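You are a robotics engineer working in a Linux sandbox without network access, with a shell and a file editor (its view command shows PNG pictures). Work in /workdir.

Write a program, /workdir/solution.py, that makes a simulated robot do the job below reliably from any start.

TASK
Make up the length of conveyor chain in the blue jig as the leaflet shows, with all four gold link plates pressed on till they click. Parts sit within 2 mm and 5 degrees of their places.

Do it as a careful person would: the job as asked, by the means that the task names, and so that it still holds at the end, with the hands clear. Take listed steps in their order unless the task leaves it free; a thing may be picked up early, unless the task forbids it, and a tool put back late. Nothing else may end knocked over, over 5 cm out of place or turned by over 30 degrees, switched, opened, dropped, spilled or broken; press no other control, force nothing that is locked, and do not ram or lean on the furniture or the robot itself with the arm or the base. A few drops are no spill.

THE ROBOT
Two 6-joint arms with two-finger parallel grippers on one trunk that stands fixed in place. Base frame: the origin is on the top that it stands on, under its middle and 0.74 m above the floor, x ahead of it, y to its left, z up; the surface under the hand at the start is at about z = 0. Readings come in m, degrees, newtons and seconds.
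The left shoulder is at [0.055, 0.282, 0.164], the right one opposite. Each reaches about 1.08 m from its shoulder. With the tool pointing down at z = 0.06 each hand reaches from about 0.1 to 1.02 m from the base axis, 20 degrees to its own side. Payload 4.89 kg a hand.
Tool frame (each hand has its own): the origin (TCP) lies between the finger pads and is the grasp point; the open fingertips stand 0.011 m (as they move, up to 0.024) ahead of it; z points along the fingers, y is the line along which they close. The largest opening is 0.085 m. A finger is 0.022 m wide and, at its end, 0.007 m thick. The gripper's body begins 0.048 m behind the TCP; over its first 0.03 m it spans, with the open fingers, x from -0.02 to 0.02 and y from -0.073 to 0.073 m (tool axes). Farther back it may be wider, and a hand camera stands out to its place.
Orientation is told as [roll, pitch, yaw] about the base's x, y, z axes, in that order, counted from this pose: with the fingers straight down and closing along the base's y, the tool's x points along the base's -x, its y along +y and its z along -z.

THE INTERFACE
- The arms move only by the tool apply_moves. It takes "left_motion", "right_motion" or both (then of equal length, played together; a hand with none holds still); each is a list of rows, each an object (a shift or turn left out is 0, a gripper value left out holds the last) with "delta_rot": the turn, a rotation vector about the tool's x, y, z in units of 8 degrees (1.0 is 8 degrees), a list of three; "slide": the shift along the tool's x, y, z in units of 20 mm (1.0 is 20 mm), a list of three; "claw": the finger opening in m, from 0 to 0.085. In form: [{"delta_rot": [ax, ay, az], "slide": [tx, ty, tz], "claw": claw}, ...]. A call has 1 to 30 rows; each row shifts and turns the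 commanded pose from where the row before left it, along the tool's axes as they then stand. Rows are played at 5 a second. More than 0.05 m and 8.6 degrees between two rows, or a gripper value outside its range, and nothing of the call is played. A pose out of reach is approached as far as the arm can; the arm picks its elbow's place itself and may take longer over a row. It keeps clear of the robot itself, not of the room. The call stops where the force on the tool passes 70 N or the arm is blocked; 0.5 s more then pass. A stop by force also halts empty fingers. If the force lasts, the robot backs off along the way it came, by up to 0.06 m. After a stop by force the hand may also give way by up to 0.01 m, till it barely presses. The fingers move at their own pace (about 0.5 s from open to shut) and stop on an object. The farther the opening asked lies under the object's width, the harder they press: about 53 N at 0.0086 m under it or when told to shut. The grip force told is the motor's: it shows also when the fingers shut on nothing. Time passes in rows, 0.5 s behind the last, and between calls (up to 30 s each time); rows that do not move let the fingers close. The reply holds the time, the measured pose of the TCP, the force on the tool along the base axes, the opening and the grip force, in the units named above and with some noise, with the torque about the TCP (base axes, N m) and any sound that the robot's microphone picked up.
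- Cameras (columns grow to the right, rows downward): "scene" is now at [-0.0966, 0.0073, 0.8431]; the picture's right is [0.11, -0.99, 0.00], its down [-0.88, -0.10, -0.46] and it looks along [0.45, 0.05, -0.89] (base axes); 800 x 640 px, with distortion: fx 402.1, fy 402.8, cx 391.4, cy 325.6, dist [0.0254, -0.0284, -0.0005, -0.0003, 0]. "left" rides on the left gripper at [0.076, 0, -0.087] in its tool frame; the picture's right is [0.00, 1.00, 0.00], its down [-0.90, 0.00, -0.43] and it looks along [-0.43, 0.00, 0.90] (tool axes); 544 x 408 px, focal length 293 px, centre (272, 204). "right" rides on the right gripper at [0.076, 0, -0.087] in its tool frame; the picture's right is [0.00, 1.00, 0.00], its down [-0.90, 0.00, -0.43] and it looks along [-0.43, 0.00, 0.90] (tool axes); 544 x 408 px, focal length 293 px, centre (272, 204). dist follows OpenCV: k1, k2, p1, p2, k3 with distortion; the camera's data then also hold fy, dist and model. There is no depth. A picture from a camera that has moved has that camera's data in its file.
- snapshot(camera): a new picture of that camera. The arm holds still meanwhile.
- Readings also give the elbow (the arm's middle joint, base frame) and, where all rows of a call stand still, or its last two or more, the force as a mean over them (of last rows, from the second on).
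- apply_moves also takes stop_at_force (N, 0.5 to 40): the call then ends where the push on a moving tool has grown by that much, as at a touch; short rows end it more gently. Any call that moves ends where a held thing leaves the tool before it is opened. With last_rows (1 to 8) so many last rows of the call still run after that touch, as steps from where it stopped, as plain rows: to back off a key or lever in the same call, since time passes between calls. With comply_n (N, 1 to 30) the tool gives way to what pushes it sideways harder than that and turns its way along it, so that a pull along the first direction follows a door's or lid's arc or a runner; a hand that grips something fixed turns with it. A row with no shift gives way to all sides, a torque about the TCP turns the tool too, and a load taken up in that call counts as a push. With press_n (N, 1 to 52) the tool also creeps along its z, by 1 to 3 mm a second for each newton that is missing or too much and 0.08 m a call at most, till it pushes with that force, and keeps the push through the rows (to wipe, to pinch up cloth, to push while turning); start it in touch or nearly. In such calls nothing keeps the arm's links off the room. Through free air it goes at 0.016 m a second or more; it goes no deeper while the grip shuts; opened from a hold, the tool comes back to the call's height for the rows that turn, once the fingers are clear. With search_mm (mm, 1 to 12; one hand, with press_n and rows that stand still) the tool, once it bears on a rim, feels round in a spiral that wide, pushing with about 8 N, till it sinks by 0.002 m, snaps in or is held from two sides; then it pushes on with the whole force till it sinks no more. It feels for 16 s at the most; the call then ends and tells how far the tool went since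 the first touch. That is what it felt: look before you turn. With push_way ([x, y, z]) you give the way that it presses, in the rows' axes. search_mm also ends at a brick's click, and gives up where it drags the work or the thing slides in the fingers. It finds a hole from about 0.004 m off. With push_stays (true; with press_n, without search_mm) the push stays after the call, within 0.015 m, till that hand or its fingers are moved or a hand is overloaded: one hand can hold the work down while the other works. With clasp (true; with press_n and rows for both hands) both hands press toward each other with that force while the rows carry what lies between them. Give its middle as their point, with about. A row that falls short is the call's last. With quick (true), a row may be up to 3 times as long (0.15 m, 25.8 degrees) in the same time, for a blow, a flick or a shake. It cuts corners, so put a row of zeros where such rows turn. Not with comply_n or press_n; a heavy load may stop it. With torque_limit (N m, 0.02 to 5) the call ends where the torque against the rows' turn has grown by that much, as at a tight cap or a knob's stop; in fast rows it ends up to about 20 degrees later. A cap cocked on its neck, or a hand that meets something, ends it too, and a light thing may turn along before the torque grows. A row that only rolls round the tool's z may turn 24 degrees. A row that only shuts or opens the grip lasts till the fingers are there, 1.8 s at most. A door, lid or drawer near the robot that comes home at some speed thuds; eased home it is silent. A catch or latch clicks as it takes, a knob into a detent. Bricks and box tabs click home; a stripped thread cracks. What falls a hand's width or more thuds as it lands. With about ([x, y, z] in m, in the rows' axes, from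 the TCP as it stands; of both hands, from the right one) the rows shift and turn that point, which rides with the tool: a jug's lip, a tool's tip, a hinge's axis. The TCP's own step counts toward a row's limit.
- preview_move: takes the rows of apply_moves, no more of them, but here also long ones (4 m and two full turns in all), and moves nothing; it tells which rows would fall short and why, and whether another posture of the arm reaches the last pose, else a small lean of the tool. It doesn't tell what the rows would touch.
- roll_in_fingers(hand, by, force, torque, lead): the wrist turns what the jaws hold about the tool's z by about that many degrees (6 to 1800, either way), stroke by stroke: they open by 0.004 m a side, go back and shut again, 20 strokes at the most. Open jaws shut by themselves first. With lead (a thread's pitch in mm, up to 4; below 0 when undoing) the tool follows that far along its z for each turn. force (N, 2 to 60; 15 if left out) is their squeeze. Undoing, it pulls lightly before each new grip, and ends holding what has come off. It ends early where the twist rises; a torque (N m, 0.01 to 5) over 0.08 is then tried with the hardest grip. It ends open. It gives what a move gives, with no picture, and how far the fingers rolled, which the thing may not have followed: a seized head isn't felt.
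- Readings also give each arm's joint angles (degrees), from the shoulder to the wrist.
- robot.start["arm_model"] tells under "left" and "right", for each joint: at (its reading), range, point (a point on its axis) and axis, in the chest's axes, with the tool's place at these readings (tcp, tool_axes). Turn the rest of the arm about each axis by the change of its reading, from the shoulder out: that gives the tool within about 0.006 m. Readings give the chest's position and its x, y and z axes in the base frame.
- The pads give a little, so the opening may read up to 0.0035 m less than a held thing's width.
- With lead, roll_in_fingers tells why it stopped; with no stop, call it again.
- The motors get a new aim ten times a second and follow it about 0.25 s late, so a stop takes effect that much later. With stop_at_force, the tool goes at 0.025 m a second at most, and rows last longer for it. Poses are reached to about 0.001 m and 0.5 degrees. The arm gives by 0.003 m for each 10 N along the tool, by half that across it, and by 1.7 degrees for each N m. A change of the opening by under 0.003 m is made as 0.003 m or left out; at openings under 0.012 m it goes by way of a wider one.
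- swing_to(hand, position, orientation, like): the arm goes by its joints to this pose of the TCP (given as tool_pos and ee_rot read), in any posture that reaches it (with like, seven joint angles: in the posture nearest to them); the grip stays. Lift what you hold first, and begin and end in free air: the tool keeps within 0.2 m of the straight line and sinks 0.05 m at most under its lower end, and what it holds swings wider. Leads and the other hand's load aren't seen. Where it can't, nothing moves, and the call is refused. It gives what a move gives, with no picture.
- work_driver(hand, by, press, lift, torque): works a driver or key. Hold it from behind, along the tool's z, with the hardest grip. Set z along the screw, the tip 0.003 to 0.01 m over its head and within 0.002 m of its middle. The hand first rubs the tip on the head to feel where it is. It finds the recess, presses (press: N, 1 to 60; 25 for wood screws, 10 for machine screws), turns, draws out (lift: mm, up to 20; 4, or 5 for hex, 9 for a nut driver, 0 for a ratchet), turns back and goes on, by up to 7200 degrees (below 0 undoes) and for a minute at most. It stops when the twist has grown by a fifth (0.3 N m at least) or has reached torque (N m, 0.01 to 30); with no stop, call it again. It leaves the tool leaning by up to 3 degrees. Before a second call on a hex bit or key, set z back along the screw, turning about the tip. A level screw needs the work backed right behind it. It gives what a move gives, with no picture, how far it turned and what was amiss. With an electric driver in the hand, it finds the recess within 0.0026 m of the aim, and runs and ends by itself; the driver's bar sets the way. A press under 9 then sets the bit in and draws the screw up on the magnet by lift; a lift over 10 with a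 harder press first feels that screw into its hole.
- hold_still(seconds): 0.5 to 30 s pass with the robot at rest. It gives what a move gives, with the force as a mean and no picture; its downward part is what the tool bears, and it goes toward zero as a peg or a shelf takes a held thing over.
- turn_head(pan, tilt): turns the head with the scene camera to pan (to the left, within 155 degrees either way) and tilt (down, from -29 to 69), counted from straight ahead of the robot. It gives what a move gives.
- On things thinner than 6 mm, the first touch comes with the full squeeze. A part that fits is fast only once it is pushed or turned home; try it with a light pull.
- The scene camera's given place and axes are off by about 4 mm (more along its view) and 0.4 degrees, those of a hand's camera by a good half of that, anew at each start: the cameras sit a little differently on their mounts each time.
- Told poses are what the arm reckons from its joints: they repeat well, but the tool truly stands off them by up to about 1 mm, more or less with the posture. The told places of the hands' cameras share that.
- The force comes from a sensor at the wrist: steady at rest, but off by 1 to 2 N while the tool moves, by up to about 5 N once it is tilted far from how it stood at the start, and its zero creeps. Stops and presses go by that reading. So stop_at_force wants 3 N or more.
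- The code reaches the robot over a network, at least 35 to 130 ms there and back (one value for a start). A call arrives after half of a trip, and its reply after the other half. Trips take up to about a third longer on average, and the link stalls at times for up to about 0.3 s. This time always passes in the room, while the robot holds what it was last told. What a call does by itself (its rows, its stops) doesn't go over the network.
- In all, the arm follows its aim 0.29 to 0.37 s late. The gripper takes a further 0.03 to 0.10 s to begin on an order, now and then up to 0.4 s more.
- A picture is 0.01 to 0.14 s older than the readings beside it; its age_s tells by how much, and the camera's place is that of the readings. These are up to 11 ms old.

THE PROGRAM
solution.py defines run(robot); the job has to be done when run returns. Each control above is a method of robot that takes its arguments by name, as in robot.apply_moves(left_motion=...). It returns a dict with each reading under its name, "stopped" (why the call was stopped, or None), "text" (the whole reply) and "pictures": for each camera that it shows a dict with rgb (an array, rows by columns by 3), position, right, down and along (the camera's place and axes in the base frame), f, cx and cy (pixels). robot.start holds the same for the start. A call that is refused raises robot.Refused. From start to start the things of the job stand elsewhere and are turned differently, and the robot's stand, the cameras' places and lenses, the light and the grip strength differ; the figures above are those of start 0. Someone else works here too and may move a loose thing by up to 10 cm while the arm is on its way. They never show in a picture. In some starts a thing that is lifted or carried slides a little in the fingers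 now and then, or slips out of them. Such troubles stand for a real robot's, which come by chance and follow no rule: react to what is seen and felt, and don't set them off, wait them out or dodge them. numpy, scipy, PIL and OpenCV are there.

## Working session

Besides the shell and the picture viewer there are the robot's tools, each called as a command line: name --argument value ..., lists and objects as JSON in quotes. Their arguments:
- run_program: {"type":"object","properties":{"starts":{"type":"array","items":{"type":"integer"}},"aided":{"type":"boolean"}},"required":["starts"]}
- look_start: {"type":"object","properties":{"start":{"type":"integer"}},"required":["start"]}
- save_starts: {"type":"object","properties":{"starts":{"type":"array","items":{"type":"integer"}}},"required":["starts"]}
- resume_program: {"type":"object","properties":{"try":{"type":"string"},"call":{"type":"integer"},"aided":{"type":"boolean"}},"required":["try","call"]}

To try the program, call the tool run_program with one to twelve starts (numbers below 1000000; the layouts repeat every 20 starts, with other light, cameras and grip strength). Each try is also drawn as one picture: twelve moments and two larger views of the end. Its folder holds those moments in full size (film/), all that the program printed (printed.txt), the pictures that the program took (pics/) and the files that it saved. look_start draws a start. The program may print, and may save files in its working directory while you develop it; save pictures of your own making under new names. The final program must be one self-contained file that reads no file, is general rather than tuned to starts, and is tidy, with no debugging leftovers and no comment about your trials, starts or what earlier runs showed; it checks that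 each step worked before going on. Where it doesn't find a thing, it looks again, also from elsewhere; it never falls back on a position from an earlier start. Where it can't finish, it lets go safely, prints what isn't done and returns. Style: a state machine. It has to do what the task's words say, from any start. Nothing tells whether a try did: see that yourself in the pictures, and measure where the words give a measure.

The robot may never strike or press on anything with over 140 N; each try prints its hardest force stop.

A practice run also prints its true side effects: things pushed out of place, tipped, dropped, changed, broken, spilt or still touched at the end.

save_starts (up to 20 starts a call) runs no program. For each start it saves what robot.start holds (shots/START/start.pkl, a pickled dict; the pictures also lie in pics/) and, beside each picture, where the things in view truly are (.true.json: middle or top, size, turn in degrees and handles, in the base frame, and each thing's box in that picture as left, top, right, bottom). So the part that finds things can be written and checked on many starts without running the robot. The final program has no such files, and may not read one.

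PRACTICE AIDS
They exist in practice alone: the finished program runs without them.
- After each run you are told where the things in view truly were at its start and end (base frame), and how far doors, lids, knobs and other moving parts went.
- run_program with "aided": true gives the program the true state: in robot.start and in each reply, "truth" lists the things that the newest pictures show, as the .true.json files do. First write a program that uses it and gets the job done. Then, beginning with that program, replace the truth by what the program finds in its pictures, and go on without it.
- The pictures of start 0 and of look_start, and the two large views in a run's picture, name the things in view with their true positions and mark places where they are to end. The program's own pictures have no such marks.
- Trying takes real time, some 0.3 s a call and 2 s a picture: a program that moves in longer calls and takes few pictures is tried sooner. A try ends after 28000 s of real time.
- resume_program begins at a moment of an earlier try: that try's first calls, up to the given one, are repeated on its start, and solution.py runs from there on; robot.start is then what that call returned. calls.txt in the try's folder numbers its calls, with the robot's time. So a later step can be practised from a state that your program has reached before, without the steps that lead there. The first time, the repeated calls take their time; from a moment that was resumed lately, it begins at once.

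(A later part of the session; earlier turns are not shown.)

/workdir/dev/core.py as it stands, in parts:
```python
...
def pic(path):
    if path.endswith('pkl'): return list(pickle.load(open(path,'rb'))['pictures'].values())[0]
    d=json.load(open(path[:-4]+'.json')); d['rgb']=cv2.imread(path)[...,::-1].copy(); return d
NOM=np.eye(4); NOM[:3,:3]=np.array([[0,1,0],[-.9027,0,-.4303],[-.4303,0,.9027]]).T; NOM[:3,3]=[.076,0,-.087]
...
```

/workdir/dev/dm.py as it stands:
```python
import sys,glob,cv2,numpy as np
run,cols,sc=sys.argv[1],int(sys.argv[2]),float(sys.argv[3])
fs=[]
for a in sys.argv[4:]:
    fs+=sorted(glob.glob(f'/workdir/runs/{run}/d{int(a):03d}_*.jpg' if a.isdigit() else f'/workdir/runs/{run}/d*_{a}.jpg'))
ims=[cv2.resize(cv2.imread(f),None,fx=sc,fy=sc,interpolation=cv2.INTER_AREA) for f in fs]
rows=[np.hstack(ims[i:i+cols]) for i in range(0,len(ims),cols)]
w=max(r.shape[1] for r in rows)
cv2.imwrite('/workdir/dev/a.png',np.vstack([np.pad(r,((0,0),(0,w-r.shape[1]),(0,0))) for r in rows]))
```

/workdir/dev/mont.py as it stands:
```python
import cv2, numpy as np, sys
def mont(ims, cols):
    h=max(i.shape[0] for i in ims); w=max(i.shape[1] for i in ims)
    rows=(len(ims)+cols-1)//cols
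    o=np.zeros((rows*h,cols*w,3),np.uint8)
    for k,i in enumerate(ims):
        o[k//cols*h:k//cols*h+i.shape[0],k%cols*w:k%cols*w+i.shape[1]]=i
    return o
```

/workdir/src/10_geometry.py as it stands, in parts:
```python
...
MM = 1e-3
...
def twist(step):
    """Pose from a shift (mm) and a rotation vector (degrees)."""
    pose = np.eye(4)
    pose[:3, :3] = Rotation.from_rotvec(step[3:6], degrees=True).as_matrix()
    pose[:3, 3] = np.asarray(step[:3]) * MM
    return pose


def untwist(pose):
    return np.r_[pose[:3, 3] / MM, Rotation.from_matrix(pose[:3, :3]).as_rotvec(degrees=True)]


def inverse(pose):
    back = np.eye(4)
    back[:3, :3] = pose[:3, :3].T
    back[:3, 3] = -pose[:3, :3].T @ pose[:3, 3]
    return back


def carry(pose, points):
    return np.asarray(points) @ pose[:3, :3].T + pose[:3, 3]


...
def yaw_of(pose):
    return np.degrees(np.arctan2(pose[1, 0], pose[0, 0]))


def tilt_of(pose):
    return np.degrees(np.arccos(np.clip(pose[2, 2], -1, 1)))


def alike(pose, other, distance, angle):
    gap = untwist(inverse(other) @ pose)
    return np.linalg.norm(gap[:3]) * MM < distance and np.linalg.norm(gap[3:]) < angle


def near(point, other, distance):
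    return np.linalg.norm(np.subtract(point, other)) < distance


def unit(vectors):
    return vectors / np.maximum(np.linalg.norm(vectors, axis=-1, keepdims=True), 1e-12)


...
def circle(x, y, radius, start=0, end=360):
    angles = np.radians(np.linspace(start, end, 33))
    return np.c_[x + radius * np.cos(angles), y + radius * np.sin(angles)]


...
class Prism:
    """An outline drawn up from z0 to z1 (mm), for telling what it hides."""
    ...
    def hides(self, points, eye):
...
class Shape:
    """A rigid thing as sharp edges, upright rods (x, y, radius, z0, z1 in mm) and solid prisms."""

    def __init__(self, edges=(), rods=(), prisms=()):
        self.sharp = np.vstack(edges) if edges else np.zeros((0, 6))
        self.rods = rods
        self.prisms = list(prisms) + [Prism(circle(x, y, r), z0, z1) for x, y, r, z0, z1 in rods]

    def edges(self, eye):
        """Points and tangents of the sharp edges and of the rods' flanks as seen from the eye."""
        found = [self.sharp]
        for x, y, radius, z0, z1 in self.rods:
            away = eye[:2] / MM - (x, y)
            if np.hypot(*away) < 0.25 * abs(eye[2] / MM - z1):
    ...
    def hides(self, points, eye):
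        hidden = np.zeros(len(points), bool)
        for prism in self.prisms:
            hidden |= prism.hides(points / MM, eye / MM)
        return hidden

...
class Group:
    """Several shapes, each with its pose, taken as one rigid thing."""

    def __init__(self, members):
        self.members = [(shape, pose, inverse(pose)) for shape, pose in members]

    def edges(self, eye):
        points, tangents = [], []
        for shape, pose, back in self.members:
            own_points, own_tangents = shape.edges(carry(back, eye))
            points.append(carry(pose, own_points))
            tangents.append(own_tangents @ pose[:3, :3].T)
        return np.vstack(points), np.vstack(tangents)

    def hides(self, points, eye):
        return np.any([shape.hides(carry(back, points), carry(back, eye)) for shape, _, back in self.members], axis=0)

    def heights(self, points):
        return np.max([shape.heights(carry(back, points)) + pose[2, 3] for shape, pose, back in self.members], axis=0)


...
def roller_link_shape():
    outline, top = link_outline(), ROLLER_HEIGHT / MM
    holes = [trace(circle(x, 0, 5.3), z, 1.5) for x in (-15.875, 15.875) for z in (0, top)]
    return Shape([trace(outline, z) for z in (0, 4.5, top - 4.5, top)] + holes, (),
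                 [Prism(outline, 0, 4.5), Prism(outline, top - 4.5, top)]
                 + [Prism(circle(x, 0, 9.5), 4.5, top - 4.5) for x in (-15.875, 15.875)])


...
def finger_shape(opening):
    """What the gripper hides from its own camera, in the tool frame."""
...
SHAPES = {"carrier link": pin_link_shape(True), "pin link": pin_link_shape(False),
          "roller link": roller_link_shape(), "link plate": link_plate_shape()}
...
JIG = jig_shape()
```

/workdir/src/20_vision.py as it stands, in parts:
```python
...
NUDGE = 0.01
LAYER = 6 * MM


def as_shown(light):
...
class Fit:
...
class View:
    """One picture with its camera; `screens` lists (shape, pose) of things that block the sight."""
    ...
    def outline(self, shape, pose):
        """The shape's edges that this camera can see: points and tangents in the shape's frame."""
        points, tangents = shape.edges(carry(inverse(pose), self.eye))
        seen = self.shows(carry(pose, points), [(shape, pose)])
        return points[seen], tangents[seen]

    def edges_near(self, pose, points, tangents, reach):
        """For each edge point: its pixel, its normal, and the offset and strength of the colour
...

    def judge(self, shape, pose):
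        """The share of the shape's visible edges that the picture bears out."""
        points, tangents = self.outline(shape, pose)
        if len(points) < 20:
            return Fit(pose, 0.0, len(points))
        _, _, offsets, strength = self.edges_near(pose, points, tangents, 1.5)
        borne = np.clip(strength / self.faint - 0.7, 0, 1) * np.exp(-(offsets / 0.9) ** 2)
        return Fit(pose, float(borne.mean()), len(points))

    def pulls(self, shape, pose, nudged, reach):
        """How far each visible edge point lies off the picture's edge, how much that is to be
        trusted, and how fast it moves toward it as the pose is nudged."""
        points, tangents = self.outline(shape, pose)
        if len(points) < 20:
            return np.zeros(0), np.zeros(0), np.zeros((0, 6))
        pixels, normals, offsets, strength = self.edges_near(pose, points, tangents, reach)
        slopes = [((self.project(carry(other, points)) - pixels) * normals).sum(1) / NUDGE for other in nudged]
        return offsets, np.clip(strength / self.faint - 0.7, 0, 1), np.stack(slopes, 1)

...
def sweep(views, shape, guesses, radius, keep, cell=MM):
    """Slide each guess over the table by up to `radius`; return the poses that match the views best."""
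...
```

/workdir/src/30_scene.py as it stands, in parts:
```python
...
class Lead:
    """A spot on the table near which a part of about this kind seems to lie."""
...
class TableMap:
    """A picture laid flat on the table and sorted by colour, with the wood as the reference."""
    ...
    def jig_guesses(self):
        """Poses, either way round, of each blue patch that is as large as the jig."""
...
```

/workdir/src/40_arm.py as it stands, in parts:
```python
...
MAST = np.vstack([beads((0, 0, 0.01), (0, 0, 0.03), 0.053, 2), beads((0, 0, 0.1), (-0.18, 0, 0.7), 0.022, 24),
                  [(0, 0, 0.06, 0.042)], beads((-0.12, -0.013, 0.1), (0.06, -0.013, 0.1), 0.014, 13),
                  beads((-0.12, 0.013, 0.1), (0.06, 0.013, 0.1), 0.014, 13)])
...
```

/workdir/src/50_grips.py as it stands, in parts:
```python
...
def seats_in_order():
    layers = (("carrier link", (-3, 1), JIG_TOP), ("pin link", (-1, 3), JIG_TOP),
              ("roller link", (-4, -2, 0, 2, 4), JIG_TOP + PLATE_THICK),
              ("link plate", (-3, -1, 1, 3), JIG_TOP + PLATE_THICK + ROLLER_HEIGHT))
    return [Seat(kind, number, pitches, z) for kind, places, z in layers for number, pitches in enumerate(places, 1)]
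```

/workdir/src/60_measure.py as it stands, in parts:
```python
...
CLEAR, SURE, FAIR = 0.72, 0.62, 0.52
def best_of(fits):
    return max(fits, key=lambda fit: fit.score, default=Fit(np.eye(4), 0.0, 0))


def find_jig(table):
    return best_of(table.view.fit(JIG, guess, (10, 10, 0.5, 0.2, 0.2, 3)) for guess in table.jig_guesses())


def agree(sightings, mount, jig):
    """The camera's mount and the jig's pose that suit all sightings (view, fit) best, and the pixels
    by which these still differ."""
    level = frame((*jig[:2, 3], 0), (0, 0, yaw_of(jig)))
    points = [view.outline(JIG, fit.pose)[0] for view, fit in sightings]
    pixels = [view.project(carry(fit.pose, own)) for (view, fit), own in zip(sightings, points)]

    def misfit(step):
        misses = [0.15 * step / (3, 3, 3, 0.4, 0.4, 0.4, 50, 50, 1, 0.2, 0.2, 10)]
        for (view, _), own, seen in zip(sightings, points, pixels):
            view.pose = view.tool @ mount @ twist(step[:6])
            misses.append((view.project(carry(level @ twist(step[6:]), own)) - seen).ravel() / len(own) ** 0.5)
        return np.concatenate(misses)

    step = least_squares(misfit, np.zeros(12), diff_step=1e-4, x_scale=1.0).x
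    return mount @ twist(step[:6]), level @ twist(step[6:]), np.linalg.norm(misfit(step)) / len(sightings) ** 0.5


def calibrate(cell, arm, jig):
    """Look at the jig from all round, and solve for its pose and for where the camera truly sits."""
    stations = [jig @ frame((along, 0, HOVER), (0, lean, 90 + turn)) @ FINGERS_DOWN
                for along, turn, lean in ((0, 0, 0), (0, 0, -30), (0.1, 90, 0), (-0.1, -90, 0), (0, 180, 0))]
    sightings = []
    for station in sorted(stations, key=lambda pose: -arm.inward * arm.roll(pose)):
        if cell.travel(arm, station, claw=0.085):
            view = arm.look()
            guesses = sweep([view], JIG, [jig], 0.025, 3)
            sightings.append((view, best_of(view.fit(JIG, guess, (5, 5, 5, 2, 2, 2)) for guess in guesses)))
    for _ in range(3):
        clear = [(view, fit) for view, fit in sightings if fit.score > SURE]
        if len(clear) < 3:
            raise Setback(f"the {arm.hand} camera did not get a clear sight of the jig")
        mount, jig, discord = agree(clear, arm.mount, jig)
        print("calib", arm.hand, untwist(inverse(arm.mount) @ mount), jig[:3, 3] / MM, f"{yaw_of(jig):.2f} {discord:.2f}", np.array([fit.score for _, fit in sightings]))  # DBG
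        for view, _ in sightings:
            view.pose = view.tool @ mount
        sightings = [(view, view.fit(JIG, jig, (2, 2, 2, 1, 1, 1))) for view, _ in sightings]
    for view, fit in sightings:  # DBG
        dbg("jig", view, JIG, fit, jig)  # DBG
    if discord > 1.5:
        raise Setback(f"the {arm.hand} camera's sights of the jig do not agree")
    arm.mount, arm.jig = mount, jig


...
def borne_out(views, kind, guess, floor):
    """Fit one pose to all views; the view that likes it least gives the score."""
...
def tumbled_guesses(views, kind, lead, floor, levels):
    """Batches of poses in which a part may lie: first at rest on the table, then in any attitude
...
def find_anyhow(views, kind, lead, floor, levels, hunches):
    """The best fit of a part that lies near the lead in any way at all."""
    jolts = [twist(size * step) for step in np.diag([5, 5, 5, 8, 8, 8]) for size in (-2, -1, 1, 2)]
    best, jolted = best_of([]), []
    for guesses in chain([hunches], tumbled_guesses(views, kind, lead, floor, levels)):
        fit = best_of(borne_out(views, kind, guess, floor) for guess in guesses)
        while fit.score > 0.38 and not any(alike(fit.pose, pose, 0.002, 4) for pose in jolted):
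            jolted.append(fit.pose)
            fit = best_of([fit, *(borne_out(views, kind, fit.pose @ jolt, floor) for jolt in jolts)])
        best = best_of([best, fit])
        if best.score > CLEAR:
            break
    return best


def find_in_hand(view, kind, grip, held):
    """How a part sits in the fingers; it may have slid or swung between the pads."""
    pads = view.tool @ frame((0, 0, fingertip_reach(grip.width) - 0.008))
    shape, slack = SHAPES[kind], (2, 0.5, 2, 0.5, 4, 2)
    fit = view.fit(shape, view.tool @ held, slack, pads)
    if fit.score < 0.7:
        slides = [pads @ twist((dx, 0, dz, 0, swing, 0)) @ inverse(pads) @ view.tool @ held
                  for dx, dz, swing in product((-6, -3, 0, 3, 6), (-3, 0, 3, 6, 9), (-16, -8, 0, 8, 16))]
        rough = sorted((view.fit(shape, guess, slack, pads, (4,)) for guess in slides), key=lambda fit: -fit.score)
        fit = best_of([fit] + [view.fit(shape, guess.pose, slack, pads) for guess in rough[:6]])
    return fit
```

View /workdir/dev/a.png

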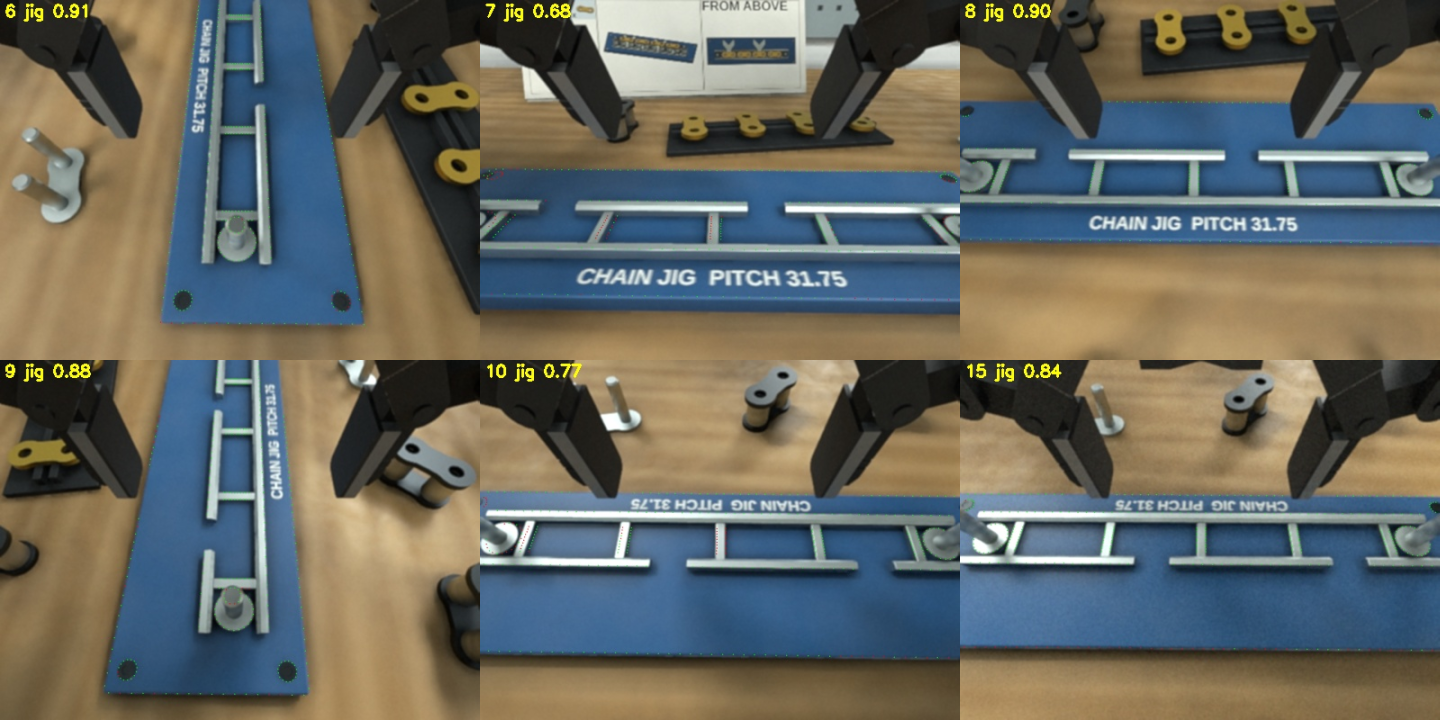

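```bash
cd /workdir; python - <<'EOF'
p='src/60_measure.py'; s=open(p).read()
old=s[s.index('def find_jig(table):'):s.index('def agree(')]
new='''def jolts(steps, sizes):
    """Small changes of pose: each of the six steps (mm and degrees) by itself, at these sizes either way."""
    return [twist(sign * size * step) for step in np.diag(steps) if step.any() for size in sizes for sign in (-1, 1)]


def shaken(fit, refit, shakes):
    """Shake a fit out of a false match, for as long as fitting anew from close by improves it."""
    while True:
        better = best_of([fit, *(refit(fit.pose @ shake) for shake in shakes)])
        if better.score < fit.score + 0.02:
            return better
        fit = better


def find_jig(table):
    return best_of(table.view.fit(JIG, guess, (10, 10, 0.5, 0.2, 0.2, 3)) for guess in table.jig_guesses())


def sight_jig(view, guess):
    """The jig's pose in one close view, for a camera whose mount is known only roughly."""
    def refit(pose):
        return view.fit(JIG, pose, (5, 5, 5, 2, 2, 2))

    starts = [guess @ twist((0, 0, dz, 0, 0, turn)) for dz in (0, -3, 3) for turn in (0, -1, 1)]
    fit = best_of(refit(pose) for start in starts for pose in sweep([view], JIG, [start], 0.02, 1))
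    return shaken(fit, refit, jolts((2, 0, 0, 0, 0, 0), (1, 2, 3)) + jolts((0, 2, 3, 1.5, 1, 1), (1,)))


'''
s=s.replace(old,new)
old=s[s.index('            guesses = sweep([view], JIG, [jig], 0.025, 3)'):s.index('    for _ in range(3):\n        clear')]
s=s.replace(old,'            sightings.append((view, sight_jig(view, jig)))\n')
open(p,'w').write(s)
EOF
cat > dev/t12.py <<'EOF'
exec(open('/workdir/dev/core.py').read())
import time,os
from multiprocessing import Pool
cv2.setNumThreads(1)
def blocks(d):
    fs=sorted(glob.glob(d+'/pics/*.png'))[3:]
    out=[];scene=None;done=set();i=0
    while i<len(fs) and len(done)<2:
        cam=fs[i].split('_')[-1][:-4]
        if cam=='scene': scene=fs[i]; i+=1; continue
        blk=[f for f in fs[i:i+5] if f.endswith(cam+'.png')]
        out.append((cam,scene,blk)); i+=len(blk)
        if cam=='right': done.add(cam); 
        done.add(cam)
    return out
def one(a):
    d,(cam,scene,blk)=a
    t=time.time()
    jf=find_jig(TableMap(View(pic(scene)),MAST)); jig=jf.pose; j0=jig
    S=[(v,sight_jig(v,jig)) for v in map(hview,blk)]
    s0=np.array([f.score for _,f in S]); ds=[]
    for _ in range(2):
        mount,jig,dis=agree([x for x in S if x[1].score>SURE],NOM,jig); ds.append(dis)
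        for v,_ in S: v.pose=v.tool@mount
        S=[(v,v.fit(JIG,jig,(2,2,2,1,1,1))) for v,_ in S]
    return f"{d[-11:]:>11} {cam[0]} sc {jf.score:.2f} {untwist(inverse(jig)@j0)[[0,1,5]].round(1)} {s0} {np.array(ds)} min {min(f.score for _,f in S):.2f} {(jig[:3,3]/MM).round(1)} {yaw_of(jig):.2f} {time.time()-t:.0f}s"
jobs=[(d,b) for pat in sys.argv[1:] for d in sorted(glob.glob(f'/workdir/runs/{pat}*')) for b in blocks(d)]
with Pool(2) as p:
    for r in p.imap(one,jobs): print(r,flush=True)
EOF
OMP_NUM_THREADS=1 OPENBLAS_NUM_THREADS=1 python dev/t12.py 026_start15 026_start19 026_start21 026_start40 026_start16
```

```text
026_start15 l sc 0.86 [-1.1  4.7 -0.3] [0.9  0.88 0.91 0.9  0.85] [0.35 0.36] min 0.86 [259.4  -9.8   0.8] -90.03 13s
026_start15 l sc 0.86 [-1.2  4.8 -0.4] [0.92 0.87 0.92 0.9  0.84] [0.36 0.37] min 0.84 [259.3  -9.9   1.1] -89.94 13s
026_start15 r sc 0.86 [-0.8  4.3 -0.3] [0.89 0.88 0.92 0.91 0.85] [0.4 0.4] min 0.84 [259.8  -9.4  -0.2] -90.09 13s
026_start19 l sc 0.90 [ 5.8 -6.5  0.2] [0.87 0.87 0.88 0.85 0.89] [0.43 0.33] min 0.85 [309.3 -60.6   0.5] -89.94 13s
026_start19 r sc 0.90 [ 5.5 -5.5  0.2] [0.87 0.87 0.92 0.89 0.88] [0.26 0.24] min 0.87 [308.3 -60.9  -1. ] -89.91 13s
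026_start21 l sc 0.77 [2.6 0.1 0.2] [0.91 0.86 0.9  0.88 0.89] [0.34 0.35] min 0.85 [308.3  40.1   1. ] -89.90 14s
026_start21 l sc 0.77 [2.4 0.3 0.2] [0.9  0.87 0.9  0.88 0.86] [0.36 0.36] min 0.87 [308.3  40.    1. ] -89.93 14s
026_start21 r sc 0.77 [ 1.8 -0.1  0.4] [0.88 0.9  0.92 0.9  0.84] [0.38 0.35] min 0.84 [308.7  39.4  -0.3] -90.06 13s
026_start40 l sc 0.84 [-6.8  3.2  0.4] [0.89 0.87 0.89 0.88 0.88] [0.41 0.41] min 0.87 [310.   41.    1.2] -90.03 13s
026_start40 l sc 0.84 [-6.9  3.4  0.4] [0.89 0.86 0.89 0.9  0.91] [0.46 0.45] min 0.86 [310.   40.9   0.7] -89.98 13s
026_start40 r sc 0.84 [-7.7  2.6  0.5] [0.9  0.86 0.9  0.89 0.89] [0.41 0.41] min 0.86 [310.8  40.2   0.1] -90.07 13s
026_start16 l sc 0.89 [-1.2 -2.1  0.3] [0.9  0.87 0.9  0.91 0.85] [0.28 0.28] min 0.85 [ 259.5 -110.     0.6] -89.91 13s
026_start16 r sc 0.89 [-0.  -0.9  0.2] [0.92 0.85 0.89 0.89 0.86] [0.37 0.36] min 0.85 [ 258.2 -108.8   -1.5] -89.86 13s
```

```bash
cd /workdir; python - <<'EOF'
p='src/60_measure.py'; s=open(p).read()
s=s.replace('''        clear = [(view, fit) for view, fit in sightings if fit.score > SURE]
''','''        least = max(SURE, best_of(fit for _, fit in sightings).score - 0.11)
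        clear = [(view, fit) for view, fit in sightings if fit.score > least]
''').replace("if discord > 1.5:","if discord > 1:")
old=s[s.index('    jolts = [twist(size'):s.index('def find_in_hand')]
new='''    def refit(pose):
        return borne_out(views, kind, pose, floor)

    best, tried = best_of([]), []
    for guesses in chain([hunches], tumbled_guesses(views, kind, lead, floor, levels)):
        fit = best_of(map(refit, guesses))
        if fit.score > 0.38 and not any(alike(fit.pose, pose, 0.002, 4) for pose in tried):
            tried.append(fit.pose)
            fit = shaken(fit, refit, jolts((5, 5, 5, 8, 8, 8), (1, 2)))
        best = best_of([best, fit])
        if best.score > CLEAR:
            break
    return best


'''
s=s.replace(old,new)
open(p,'w').write(s)
EOF
OMP_NUM_THREADS=1 OPENBLAS_NUM_THREADS=1 python dev/t12.py 025 017 026_start13 026_start17 026_start18 026_start22 026_start23 026_start25 | awk '{print}' | cut -c1-120
```

```text
025_start11 l sc 0.70 [ 1.3  6.5 -0.1] [0.83 0.91 0.86 0.89 0.88] [0.44 0.38] min 0.82 [260.2 -59.8   1.1] -90.01 13s
025_start11 r sc 0.70 [ 1.7  6.3 -0.1] [0.91 0.87 0.89 0.84 0.81] [0.33 0.35] min 0.81 [260.4 -59.4  -0.2] -90.02 13s
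025_start12 l sc 0.86 [ 3.8  6.4 -0. ] [0.9  0.88 0.9  0.9  0.72] [0.43 0.37] min 0.71 [310.5 -59.5   0.8] -90.02 13s
025_start12 r sc 0.86 [3.5 5.6 0.1] [0.91 0.86 0.87 0.9  0.82] [0.33 0.32] min 0.82 [311.3 -59.8  -0.2] -90.13 13s
/025_start6 l sc 0.90 [-1.2 -0.6 -0.2] [0.92 0.86 0.91 0.9  0.87] [0.44 0.42] min 0.86 [309.5  40.6   1.3] -89.98 13s
/025_start6 r sc 0.90 [-0.1 -0.6 -0.1] [0.9  0.87 0.88 0.89 0.89] [0.34 0.36] min 0.86 [309.5  41.7  -0.6] -90.13 13s
/025_start7 l sc 0.88 [-4.5  1.5 -0.2] [0.88 0.87 0.88 0.87 0.91] [0.38 0.36] min 0.87 [309.9  40.6   0.6] -89.90 13s
/025_start7 r sc 0.88 [-4.1  2.5 -0.1] [0.91 0.89 0.93 0.9  0.86] [0.31 0.29] min 0.85 [308.9  41.   -0.8] -90.03 13s
/025_start8 l sc 0.92 [ 2.7 -1.9 -0.1] [0.85 0.86 0.88 0.85 0.88] [0.3  0.27] min 0.85 [310.4  39.4   0.3] -90.03 13s
/025_start8 r sc 0.92 [ 2.1 -1.1 -0. ] [0.91 0.84 0.86 0.88 0.86] [0.4  0.41] min 0.84 [309.6  38.8  -1.2] -90.04 13s
/025_start9 l sc 0.87 [-3.2 -2.8 -0. ] [0.88 0.87 0.9  0.88 0.89] [0.26 0.26] min 0.87 [309.5  39.5   0.6] -90.03 13s
/025_start9 r sc 0.87 [-2.9 -1.9 -0. ] [0.91 0.86 0.88 0.89 0.89] [0.38 0.35] min 0.86 [308.7  39.8  -0.4] -90.03 13s
017_start10 l sc 0.82 [ 1.1 10.5 -0.1] [0.9  0.85 0.89 0.9  0.87] [0.39 0.38] min 0.85 [260.2 -10.6   1.2] -89.98 13s
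017_start10 r sc 0.82 [ 1.  10.  -0.2] [0.89 0.83 0.86 0.88 0.9 ] [0.39 0.42] min 0.82 [260.7 -10.8   0. ] -89.92 13s
017_start14 l sc 0.89 [2.2 7.  0. ] [0.88 0.86 0.88 0.88 0.91] [0.48 0.47] min 0.85 [310.4 -59.1   1. ] -90.01 13s
017_start14 r sc 0.89 [2.6 6.5 0.2] [0.91 0.85 0.88 0.89 0.85] [0.53 0.52] min 0.85 [310.8 -58.8   0.2] -90.13 13s
/017_start4 l sc 0.85 [1.  6.5 0.2] [0.88 0.85 0.88 0.86 0.88] [0.41 0.42] min 0.84 [259.5 140.7   0.5] -89.97 13s
/017_start4 r sc 0.85 [1.6 6.1 0.3] [0.89 0.86 0.88 0.87 0.9 ] [0.47 0.45] min 0.86 [259.9 141.3  -0.5] -90.03 13s
026_start13 l sc 0.68 [3.1 5.7 0.2] [0.89 0.88 0.94 0.88 0.82] [0.34 0.34] min 0.82 [260.7 -10.1   1.2] -90.03 13s
026_start13 r sc 0.68 [3.5 5.1 0.1] [0.87 0.85 0.88 0.89 0.84] [0.34 0.34] min 0.84 [261.2  -9.7  -0.6] -89.98 13s
026_start17 l sc 0.87 [-0.1  3.4  0.3] [0.89 0.87 0.9  0.91 0.87] [0.36 0.35] min 0.87 [309.7  39.7   0.4] -90.05 13s
026_start17 r sc 0.87 [-0.7  2.8  0.2] [0.9  0.87 0.88 0.88 0.9 ] [0.39 0.38] min 0.87 [310.4  39.1   0.3] -89.96 13s
026_start18 l sc 0.75 [ 1.5  1.1 -0.1] [0.87 0.86 0.89 0.89 0.88] [0.37 0.37] min 0.86 [311.7 -60.4   1.2] -89.84 13s
026_start18 r sc 0.75 [ 1.3  1.6 -0.1] [0.9  0.85 0.89 0.88 0.87] [0.44 0.44] min 0.85 [311.2 -60.6  -0.1] -89.91 13s
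026_start22 l sc 0.90 [-0.  -1.5  0. ] [0.87 0.92 0.86 0.91 0.87] [0.35 0.35] min 0.86 [309.8 -59.5   1.4] -89.99 13s
026_start22 r sc 0.90 [ 0.9 -1.2  0.2] [0.92 0.87 0.88 0.86 0.86] [0.39 0.37] min 0.86 [309.5 -58.7   0.2] -90.14 13s
026_start23 l sc 0.90 [ 1.5 -0.8 -0.2] [0.91 0.89 0.9  0.9  0.86] [0.27 0.27] min 0.85 [310.1 -59.6   0.8] -89.78 13s
026_start23 r sc 0.90 [ 1.9 -0.7 -0. ] [0.89 0.85 0.87 0.86 0.89] [0.42 0.47] min 0.84 [310.  -59.3  -0. ] -89.93 13s
026_start25 l sc 0.80 [5.1 4.4 0. ] [0.89 0.87 0.88 0.84 0.93] [0.39 0.39] min 0.84 [309.7  40.1   1.3] -89.82 13s
026_start25 r sc 0.80 [5.1 5.3 0.2] [0.88 0.89 0.93 0.92 0.84] [0.33 0.33] min 0.84 [308.9  40.1  -0.5] -89.95 13s
```

```bash
cd /workdir; grep -n -B5 -A22 "did not get hold" runs/026_start16/log.txt | cut -c1-170;  grep -n -B3 -A12 "does not sit" runs/026_start16/log.txt | cut -c1-170; grep -E "^calib" runs/026_start16/log.txt | cut -c1-150
```

```text
71-  #36 search score 0.72 n 196 at [119.27  13.79  -0.12] yaw 54.2 tilt 0.2 
72-  #37 search score 0.72 n 196 at [119.27  13.79  -0.12] yaw 54.2 tilt 0.2 
73-  grip 3.0 right 0.023 20 None
74-  #38 approach score 0.80 n 165 at [119.33  13.27  -0.17] yaw 54.1 tilt 0.2 [-0.39 -0.35 -0.05  0.    0.   -0.05]
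75-  gripped 0.0 34.4 [-0.64  0.08  0.26  0.21 -0.02  0.16]
76:roller link 1: the fingers did not get hold of it
77-[301.3] survey roller link 1
78-[('lin', 393, 63, 0), ('lin', 396, 5, 0), ('lin', 400, -111, 0), ('lin', 399, -54, 0), ('rol', 216, 189, 0), ('rol', 119, 168, 0), ('rol', 375, 145, 0), ('rol', 117, -
79-[313.7] locate roller link 1
80-  #39 locate score 0.76 n 222 at [116.99 -43.    -0.58] yaw 54.5 tilt 0.0 
81-  grip 5.2 right 0.023 35 None
82-  #40 approach score 0.77 n 118 at [116.89 -43.54  -0.69] yaw 54.3 tilt 0.0 [-0.49 -0.23 -0.11 -0.    0.   -0.23]
83-  gripped 0.0237 46.6 [-0.01  0.24  0.01  0.07  0.11 -0.3 ]
84-  #41 held score 0.73 n 105 at [258.21  18.    62.78] yaw 90.2 tilt 0.1 [ 0.34  0.06 -0.35 -0.01 -0.18  0.01]
85-  #42 seat score 0.77 n 592 at [ 259.55 -109.9    -0.88] yaw -89.8 tilt 0.2 
86-  seat off [-0.67  0.18 -0.42  0.18  0.04  0.08]
87-  mouth [ 0.4  -0.09 -0.15  0.02 -0.04] down [-0.3  -0.23 -0.54] [-0.8  0.3  5.5]
88-  #43 seat score 0.78 n 717 at [ 259.68 -109.89   -0.79] yaw -89.8 tilt 0.3 
89-  seat off [-0.66  0.05 -0.36  0.22  0.05  0.08]
90-  #44 placed score 0.60 n 107 at [259.26  16.77  15.08] yaw -90.0 tilt 0.3 [ 0.34 -0.05 -0.1   0.04  0.2  -0.22]
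91-[358.0] locate roller link 2
92-  #45 locate score 0.65 n 206 at [374.8  139.95  -0.59] yaw 68.0 tilt 0.0 
93-  #46 search score 0.66 n 206 at [374.73 140.25  -1.11] yaw -112.2 tilt 0.4 
94-  #47 search score 0.66 n 206 at [374.73 140.25  -1.11] yaw -112.2 tilt 0.4 
95-  grip 0.2 right 0.023 0 None
96-  #48 approach score 0.77 n 192 at [374.65 140.16  -0.97] yaw -112.2 tilt 0.4 [ 0.11 -0.04  0.13  0.01 -0.01 -0.04]
97-  gripped 0.0221 46.5 [ 0.25 -0.03 -0.6  -0.03 -0.02  0.  ]
98-  #49 held score 0.60 n 158 at [259.91 -46.4   63.36] yaw -89.5 tilt 0.5 [ 0.26  0.   -0.47 -0.08 -0.27  0.16]
102-  #51 seat score 0.74 n 830 at [ 259.54 -109.41   -1.08] yaw -89.9 tilt 0.4 
103-  seat off [ 0.2   0.07 -0.5  -0.31  0.03 -0.04]
104-  #52 placed score 0.47 n 173 at [259.28 -45.88  14.95] yaw -89.9 tilt 0.1 [-0.06 -0.27 -0.04  0.28  0.05 -0.01]
105:roller link 2: it does not sit right
106-[409.4] survey roller link 2
107-[('lin', 400, -111, 0), ('lin', 393, 63, 0), ('lin', 398, -54, 0), ('lin', 396, 5, 0), ('rol', 216, 189, 0), ('rol', 119, 168, 0), ('rol', 476, 262, 0), ('rol', 259, 
108-[419.6] locate roller link 2
109-  #53 locate score 0.29 n 122 at [257.63 -83.6   -0.55] yaw 89.2 tilt 0.0 
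110-  #54 search score 0.54 n 204 at [259.02 -45.61  15.72] yaw -90.1 tilt 0.3 
111-  #55 search score 0.54 n 204 at [259.02 -45.61  15.72] yaw -90.1 tilt 0.3 
112-roller link 2: it does not lie where it seemed to
113-[458.4] survey roller link 2
114-[('lin', 393, 63, 0), ('lin', 399, -111, 0), ('lin', 398, -54, 0), ('lin', 396, 5, 0), ('rol', 215, 189, 0), ('rol', 119, 168, 0), ('rol', 476, 262, 0), ('rol', 259, 
115-[468.3] locate roller link 2
116-  #56 locate score 0.30 n 152 at [ 229.05 -111.81    0.21] yaw 87.5 tilt 0.0 
117-  #57 search score 0.64 n 194 at [259.64 -46.27  16.04] yaw -90.2 tilt 0.6 
calib left [ 6.92  0.11  1.55  0.01 -1.34  0.51] [ 260.31 -110.9    -0.17] -90.60 3.53 [0.72 0.7  0.65 0.71 0.7 ]
calib left [ 3.9   1.84  2.7   0.53 -0.42  0.24] [ 260.15 -110.67    0.9 ] -90.25 1.52 [0.9  0.72 0.9  0.9  0.74]
calib left [ 2.19  0.25  4.39  0.15  0.03 -0.  ] [ 260.2  -110.17    0.23] -89.92 0.30 [0.9  0.87 0.9  0.91 0.85]
calib right [-2.8   2.15  5.33  0.1  -0.02  0.17] [ 259.54 -108.83   -1.26] -90.11 1.21 [0.92 0.85 0.7  0.76 0.73]
calib right [-3.08  2.41  5.74  0.09 -0.13 -0.07] [ 259.6  -109.22   -0.56] -89.88 0.41 [0.91 0.85 0.89 0.89 0.86]
calib right [-3.08  2.39  5.76  0.09 -0.13 -0.07] [ 259.6  -109.22   -0.55] -89.88 0.40 [0.91 0.85 0.89 0.89 0.86]
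```

```bash
cd /workdir; python dev/dm.py 026_start16 4 0.85 45 46 47 49 52 54 55 57
```

```text
(no output)
```

View /workdir/dev/a.png

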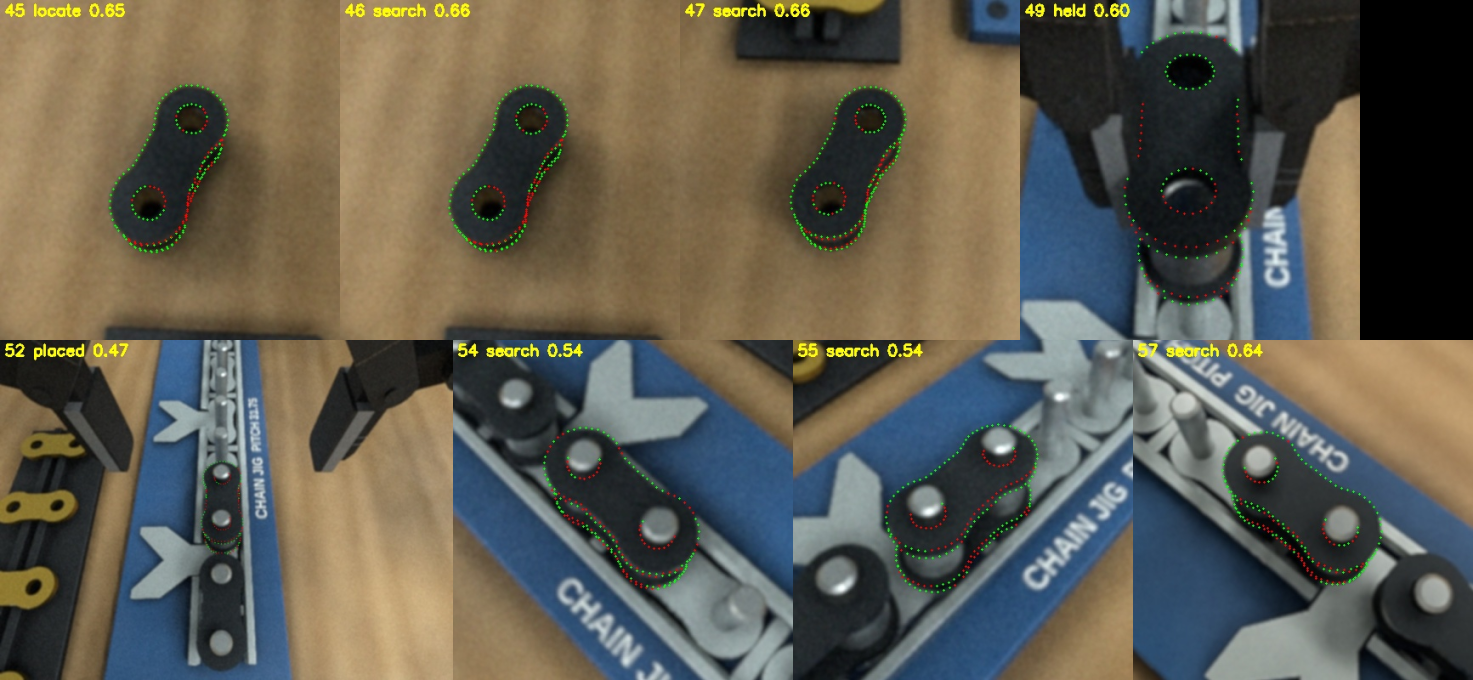

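```bash
cd /workdir; python - <<'EOF'
p='src/10_geometry.py'; s=open(p).read()
s=s.replace('''    """A rigid thing as sharp edges, upright rods (x, y, radius, z0, z1 in mm) and solid prisms."""

    def __init__(self, edges=(), rods=(), prisms=()):
''','''    """A rigid thing as sharp edges, upright rods (x, y, radius, z0, z1 in mm) and solid prisms."""

    def __init__(self, edges=(), rods=(), prisms=(), black=False):
        self.black = black
''')
s=s.replace('''    """Several shapes, each with its pose, taken as one rigid thing."""

''','''    """Several shapes, each with its pose, taken as one rigid thing."""
    black = False

''')
s=s.replace('''+ [Prism(circle(x, 0, 9.5), 4.5, top - 4.5) for x in (-15.875, 15.875)])''','''+ [Prism(circle(x, 0, 9.5), 4.5, top - 4.5) for x in (-15.875, 15.875)], black=True)''')
open(p,'w').write(s)
p='src/20_vision.py'; s=open(p).read()
old=s[s.index('    def judge('):s.index('    def pulls(')]
new='''    def judge(self, shape, pose):
        """The share of the shape's visible edges that the picture bears out. Within the silhouette of
        a black thing, edges hardly show and count for little."""
        points, tangents = self.outline(shape, pose)
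        if len(points) < 20:
            return Fit(pose, 0.0, len(points))
        _, _, offsets, strength = self.edges_near(pose, points, tangents, 1.5)
        borne = np.clip(strength / self.faint - 0.7, 0, 1) * np.exp(-(offsets / 0.9) ** 2)
        weights = np.ones(len(points))
        if shape.black:
            eye = carry(inverse(pose), self.eye)
            behind, aside = points + 0.06 * unit(points - eye), 1.2 * MM * unit(np.cross(tangents, points - eye))
            weights[shape.hides(behind + aside, eye) & shape.hides(behind - aside, eye)] = INNER
        return Fit(pose, float(np.average(borne, weights=weights)), len(points))

'''
s=s.replace(old,new).replace("LAYER = 6 * MM\n","LAYER = 6 * MM\nINNER = 0.3\n")
open(p,'w').write(s)
EOF
cat > dev/t13.py <<'EOF'
exec(open('/workdir/dev/core.py').read())
from multiprocessing import Pool
cv2.setNumThreads(1)
def load(f):
    d=pickle.load(open(f,'rb')); seats=seats_in_order()
    asm=Group([(JIG,np.eye(4))]+[(SHAPES[s.kind],s.pose(np.eye(4))) for s,x in zip(seats,d['filled']) if x])
    vs=[]
    for p,pose,tool in d['views']:
        v=View(p,[(asm,d['jig']),(finger_shape(.085),tool)]); v.pose,v.tool=pose,tool; vs.append(v)
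    return d,vs
def one(f):
    d,vs=load(f)
    if d['kind']!='roller link': return None
    k=d['kind']; fl=d['jig'][2,3]; out=f[14:]+f" was {d['fit'][1]:.2f} tilt {tilt_of(d['fit'][0]):3.0f} z {d['fit'][0][2,3]/MM:3.0f}"
    lead=Lead(d['lead'][0],k,0,d['lead'][1]); true=d['fit'][0]; mid=lambda p:carry(p,(0,0,.0143))
    G=[g for b in tumbled_guesses(vs,k,lead,fl,(0,.016)) for g in b]+[true@j for j in jolts((5,5,5,8,8,8),(1,2,4))]
    for w in (1,.3):
        globals()['INNER']=w
        F=[borne_out(vs,k,g,fl) for g in G]
        same=lambda p: near(mid(p),mid(true),.0025) and abs(p[:3,0]@true[:3,0])>.99 and abs(p[:3,2]@true[:3,2])>.99
        out+=f" | w{w}: true {borne_out(vs,k,true,fl).score:.2f} other {max([x.score for x in F if not same(x.pose)]):.2f}"
    return out
if __name__=='__main__':
  with Pool(2) as p:
    for r in p.imap(one,sorted(glob.glob('/workdir/runs/*/s*.pkl'))):
        if r: print(r,flush=True)
EOF
ls runs/*/s*.pkl | wc -l; OMP_NUM_THREADS=1 OPENBLAS_NUM_THREADS=1 timeout 570 python dev/t13.py
```

```text
16multiprocessing.pool.RemoteTraceback: 
"""
Traceback (most recent call last):
  File "/workdir/dev/t13.py", line 12, in one
    d,vs=load(f)
         ~~~~^^^
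  File "/workdir/dev/t13.py", line 6, in load
    asm=Group([(JIG,np.eye(4))]+[(SHAPES[s.kind],s.pose(np.eye(4))) for s,x in zip(seats,d['filled']) if x])
                                                                                         ~^^^^^^^^^^
KeyError: 'filled'
"""

The above exception was the direct cause of the following exception:

Traceback (most recent call last):
  File "/workdir/dev/t13.py", line 25, in <module>
    for r in p.imap(one,sorted(glob.glob('/workdir/runs/*/s*.pkl'))):
             ~~~~~~^^^^^^^^^^^^^^^^^^^^^^^^^^^^^^^^^^^^^^^^^^^^^^^^^
KeyError: 'filled'
```

```bash
cd /workdir; sed -i "s#glob.glob('/workdir/runs/\*/s\*.pkl')#glob.glob('/workdir/runs/*/s[0-9]*.pkl')#" dev/t13.py; ls runs/*/s*.pkl | tr '\n' ' '; OMP_NUM_THREADS=1 OPENBLAS_NUM_THREADS=1 timeout 570 python dev/t13.py 2>&1 | tail -20
```

```text
runs/004_start0/side0.pkl runs/004_start0/side1.pkl runs/024_start14/s024.pkl runs/024_start14/s040.pkl runs/024_start14/s044.pkl runs/025_start12/s042.pkl runs/026_start15/s059.pkl runs/026_start15/s073.pkl runs/026_start16/s036.pkl runs/026_start16/s046.pkl runs/026_start16/s054.pkl runs/026_start16/s057.pkl runs/026_start21/s029.pkl runs/026_start21/s044.pkl runs/026_start21/s058.pkl runs/026_start23/s036.pkl 025_start12/s042.pkl was 0.69 tilt   0 z  16 | w1: true 0.68 other 0.45 | w0.3: true 0.72 other 0.47
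026_start15/s059.pkl was 0.71 tilt   0 z   0 | w1: true 0.70 other 0.43 | w0.3: true 0.69 other 0.45
026_start15/s073.pkl was 0.61 tilt   0 z  16 | w1: true 0.61 other 0.34 | w0.3: true 0.65 other 0.38
026_start16/s036.pkl was 0.72 tilt   0 z  -0 | w1: true 0.71 other 0.41 | w0.3: true 0.77 other 0.43
026_start16/s046.pkl was 0.66 tilt   0 z  -1 | w1: true 0.66 other 0.49 | w0.3: true 0.69 other 0.50
026_start16/s054.pkl was 0.54 tilt   0 z  16 | w1: true 0.54 other 0.36 | w0.3: true 0.58 other 0.36
026_start16/s057.pkl was 0.64 tilt   1 z  16 | w1: true 0.63 other 0.46 | w0.3: true 0.67 other 0.50
026_start21/s044.pkl was 0.71 tilt   0 z   0 | w1: true 0.71 other 0.39 | w0.3: true 0.76 other 0.44
026_start21/s058.pkl was 0.71 tilt   0 z  -0 | w1: true 0.70 other 0.42 | w0.3: true 0.75 other 0.46
026_start23/s036.pkl was 0.21 tilt  89 z  15 | w1: true 0.23 other 0.25 | w0.3: true 0.26 other 0.26
```

```bash
cd /workdir; cat > dev/t14.py <<'EOF'
exec(open('/workdir/dev/t13.py').read().split("if __name__")[0])
ims=[]
for f in ('026_start16/s054','026_start16/s046','026_start15/s073'):
    d,vs=load(f'/workdir/runs/{f}.pkl'); sh=SHAPES['roller link']
    for v in vs:
        pose=v.fit(sh,d['fit'][0],(.3,.3,.1,.1,.1,.1),reaches=(1.5,)).pose
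        P,T=v.outline(sh,pose); px,n,o,s=v.edges_near(pose,P,T,1.5)
        eye=carry(inverse(pose),v.eye); behind,aside=P+.06*unit(P-eye),1.2*MM*unit(np.cross(T,P-eye))
        a,b=sh.hides(behind+aside,eye),sh.hides(behind-aside,eye); inner=a&b
        st=np.clip(s/v.faint-.7,0,1); of=np.exp(-(o/.9)**2)
        print(f,f'faint {v.faint:.1f} inner share {inner.mean():.2f} | sil: strong {st[~inner].mean():.2f} off {of[~inner&(st>.5)].mean():.2f} | inner: strong {st[inner].mean():.2f} off {of[inner&(st>.5)].mean():.2f}')
        sc=5; im=np.clip(v.image[...,::-1]*130/np.percentile(v.image,70),0,255).astype(np.uint8); im=cv2.resize(im,None,fx=sc,fy=sc,interpolation=cv2.INTER_CUBIC)
        for u,nn,oo,q,i in zip(px,n,o,st,inner):
            c=tuple(np.round((u+.5)*sc-.5).astype(int)); cv2.circle(im,c,1 if i else 2,(0,0,255) if q<.5 else (0,255,0) if abs(oo)<.6 else (0,255,255),-1)
        c=((px.min(0)+px.max(0))/2*sc).astype(int); ims.append(im[c[1]-240:c[1]+240,c[0]-240:c[0]+240])
cv2.imwrite('/workdir/dev/a.png',np.vstack([np.hstack(ims[:3]),np.hstack(ims[3:])]))
EOF
python dev/t14.py
```

```text
026_start16/s054 faint 5.6 inner share 0.39 | sil: strong 0.80 off 0.77 | inner: strong 0.73 off 0.60
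026_start16/s054 faint 5.6 inner share 0.51 | sil: strong 0.84 off 0.86 | inner: strong 0.45 off 0.84
026_start16/s046 faint 5.0 inner share 0.40 | sil: strong 0.87 off 0.84 | inner: strong 0.82 off 0.69
026_start16/s046 faint 5.3 inner share 0.42 | sil: strong 1.00 off 0.83 | inner: strong 0.78 off 0.66
026_start15/s073 faint 4.9 inner share 0.37 | sil: strong 0.93 off 0.74 | inner: strong 0.81 off 0.61
026_start15/s073 faint 4.5 inner share 0.40 | sil: strong 0.89 off 0.80 | inner: strong 0.83 off 0.76
```

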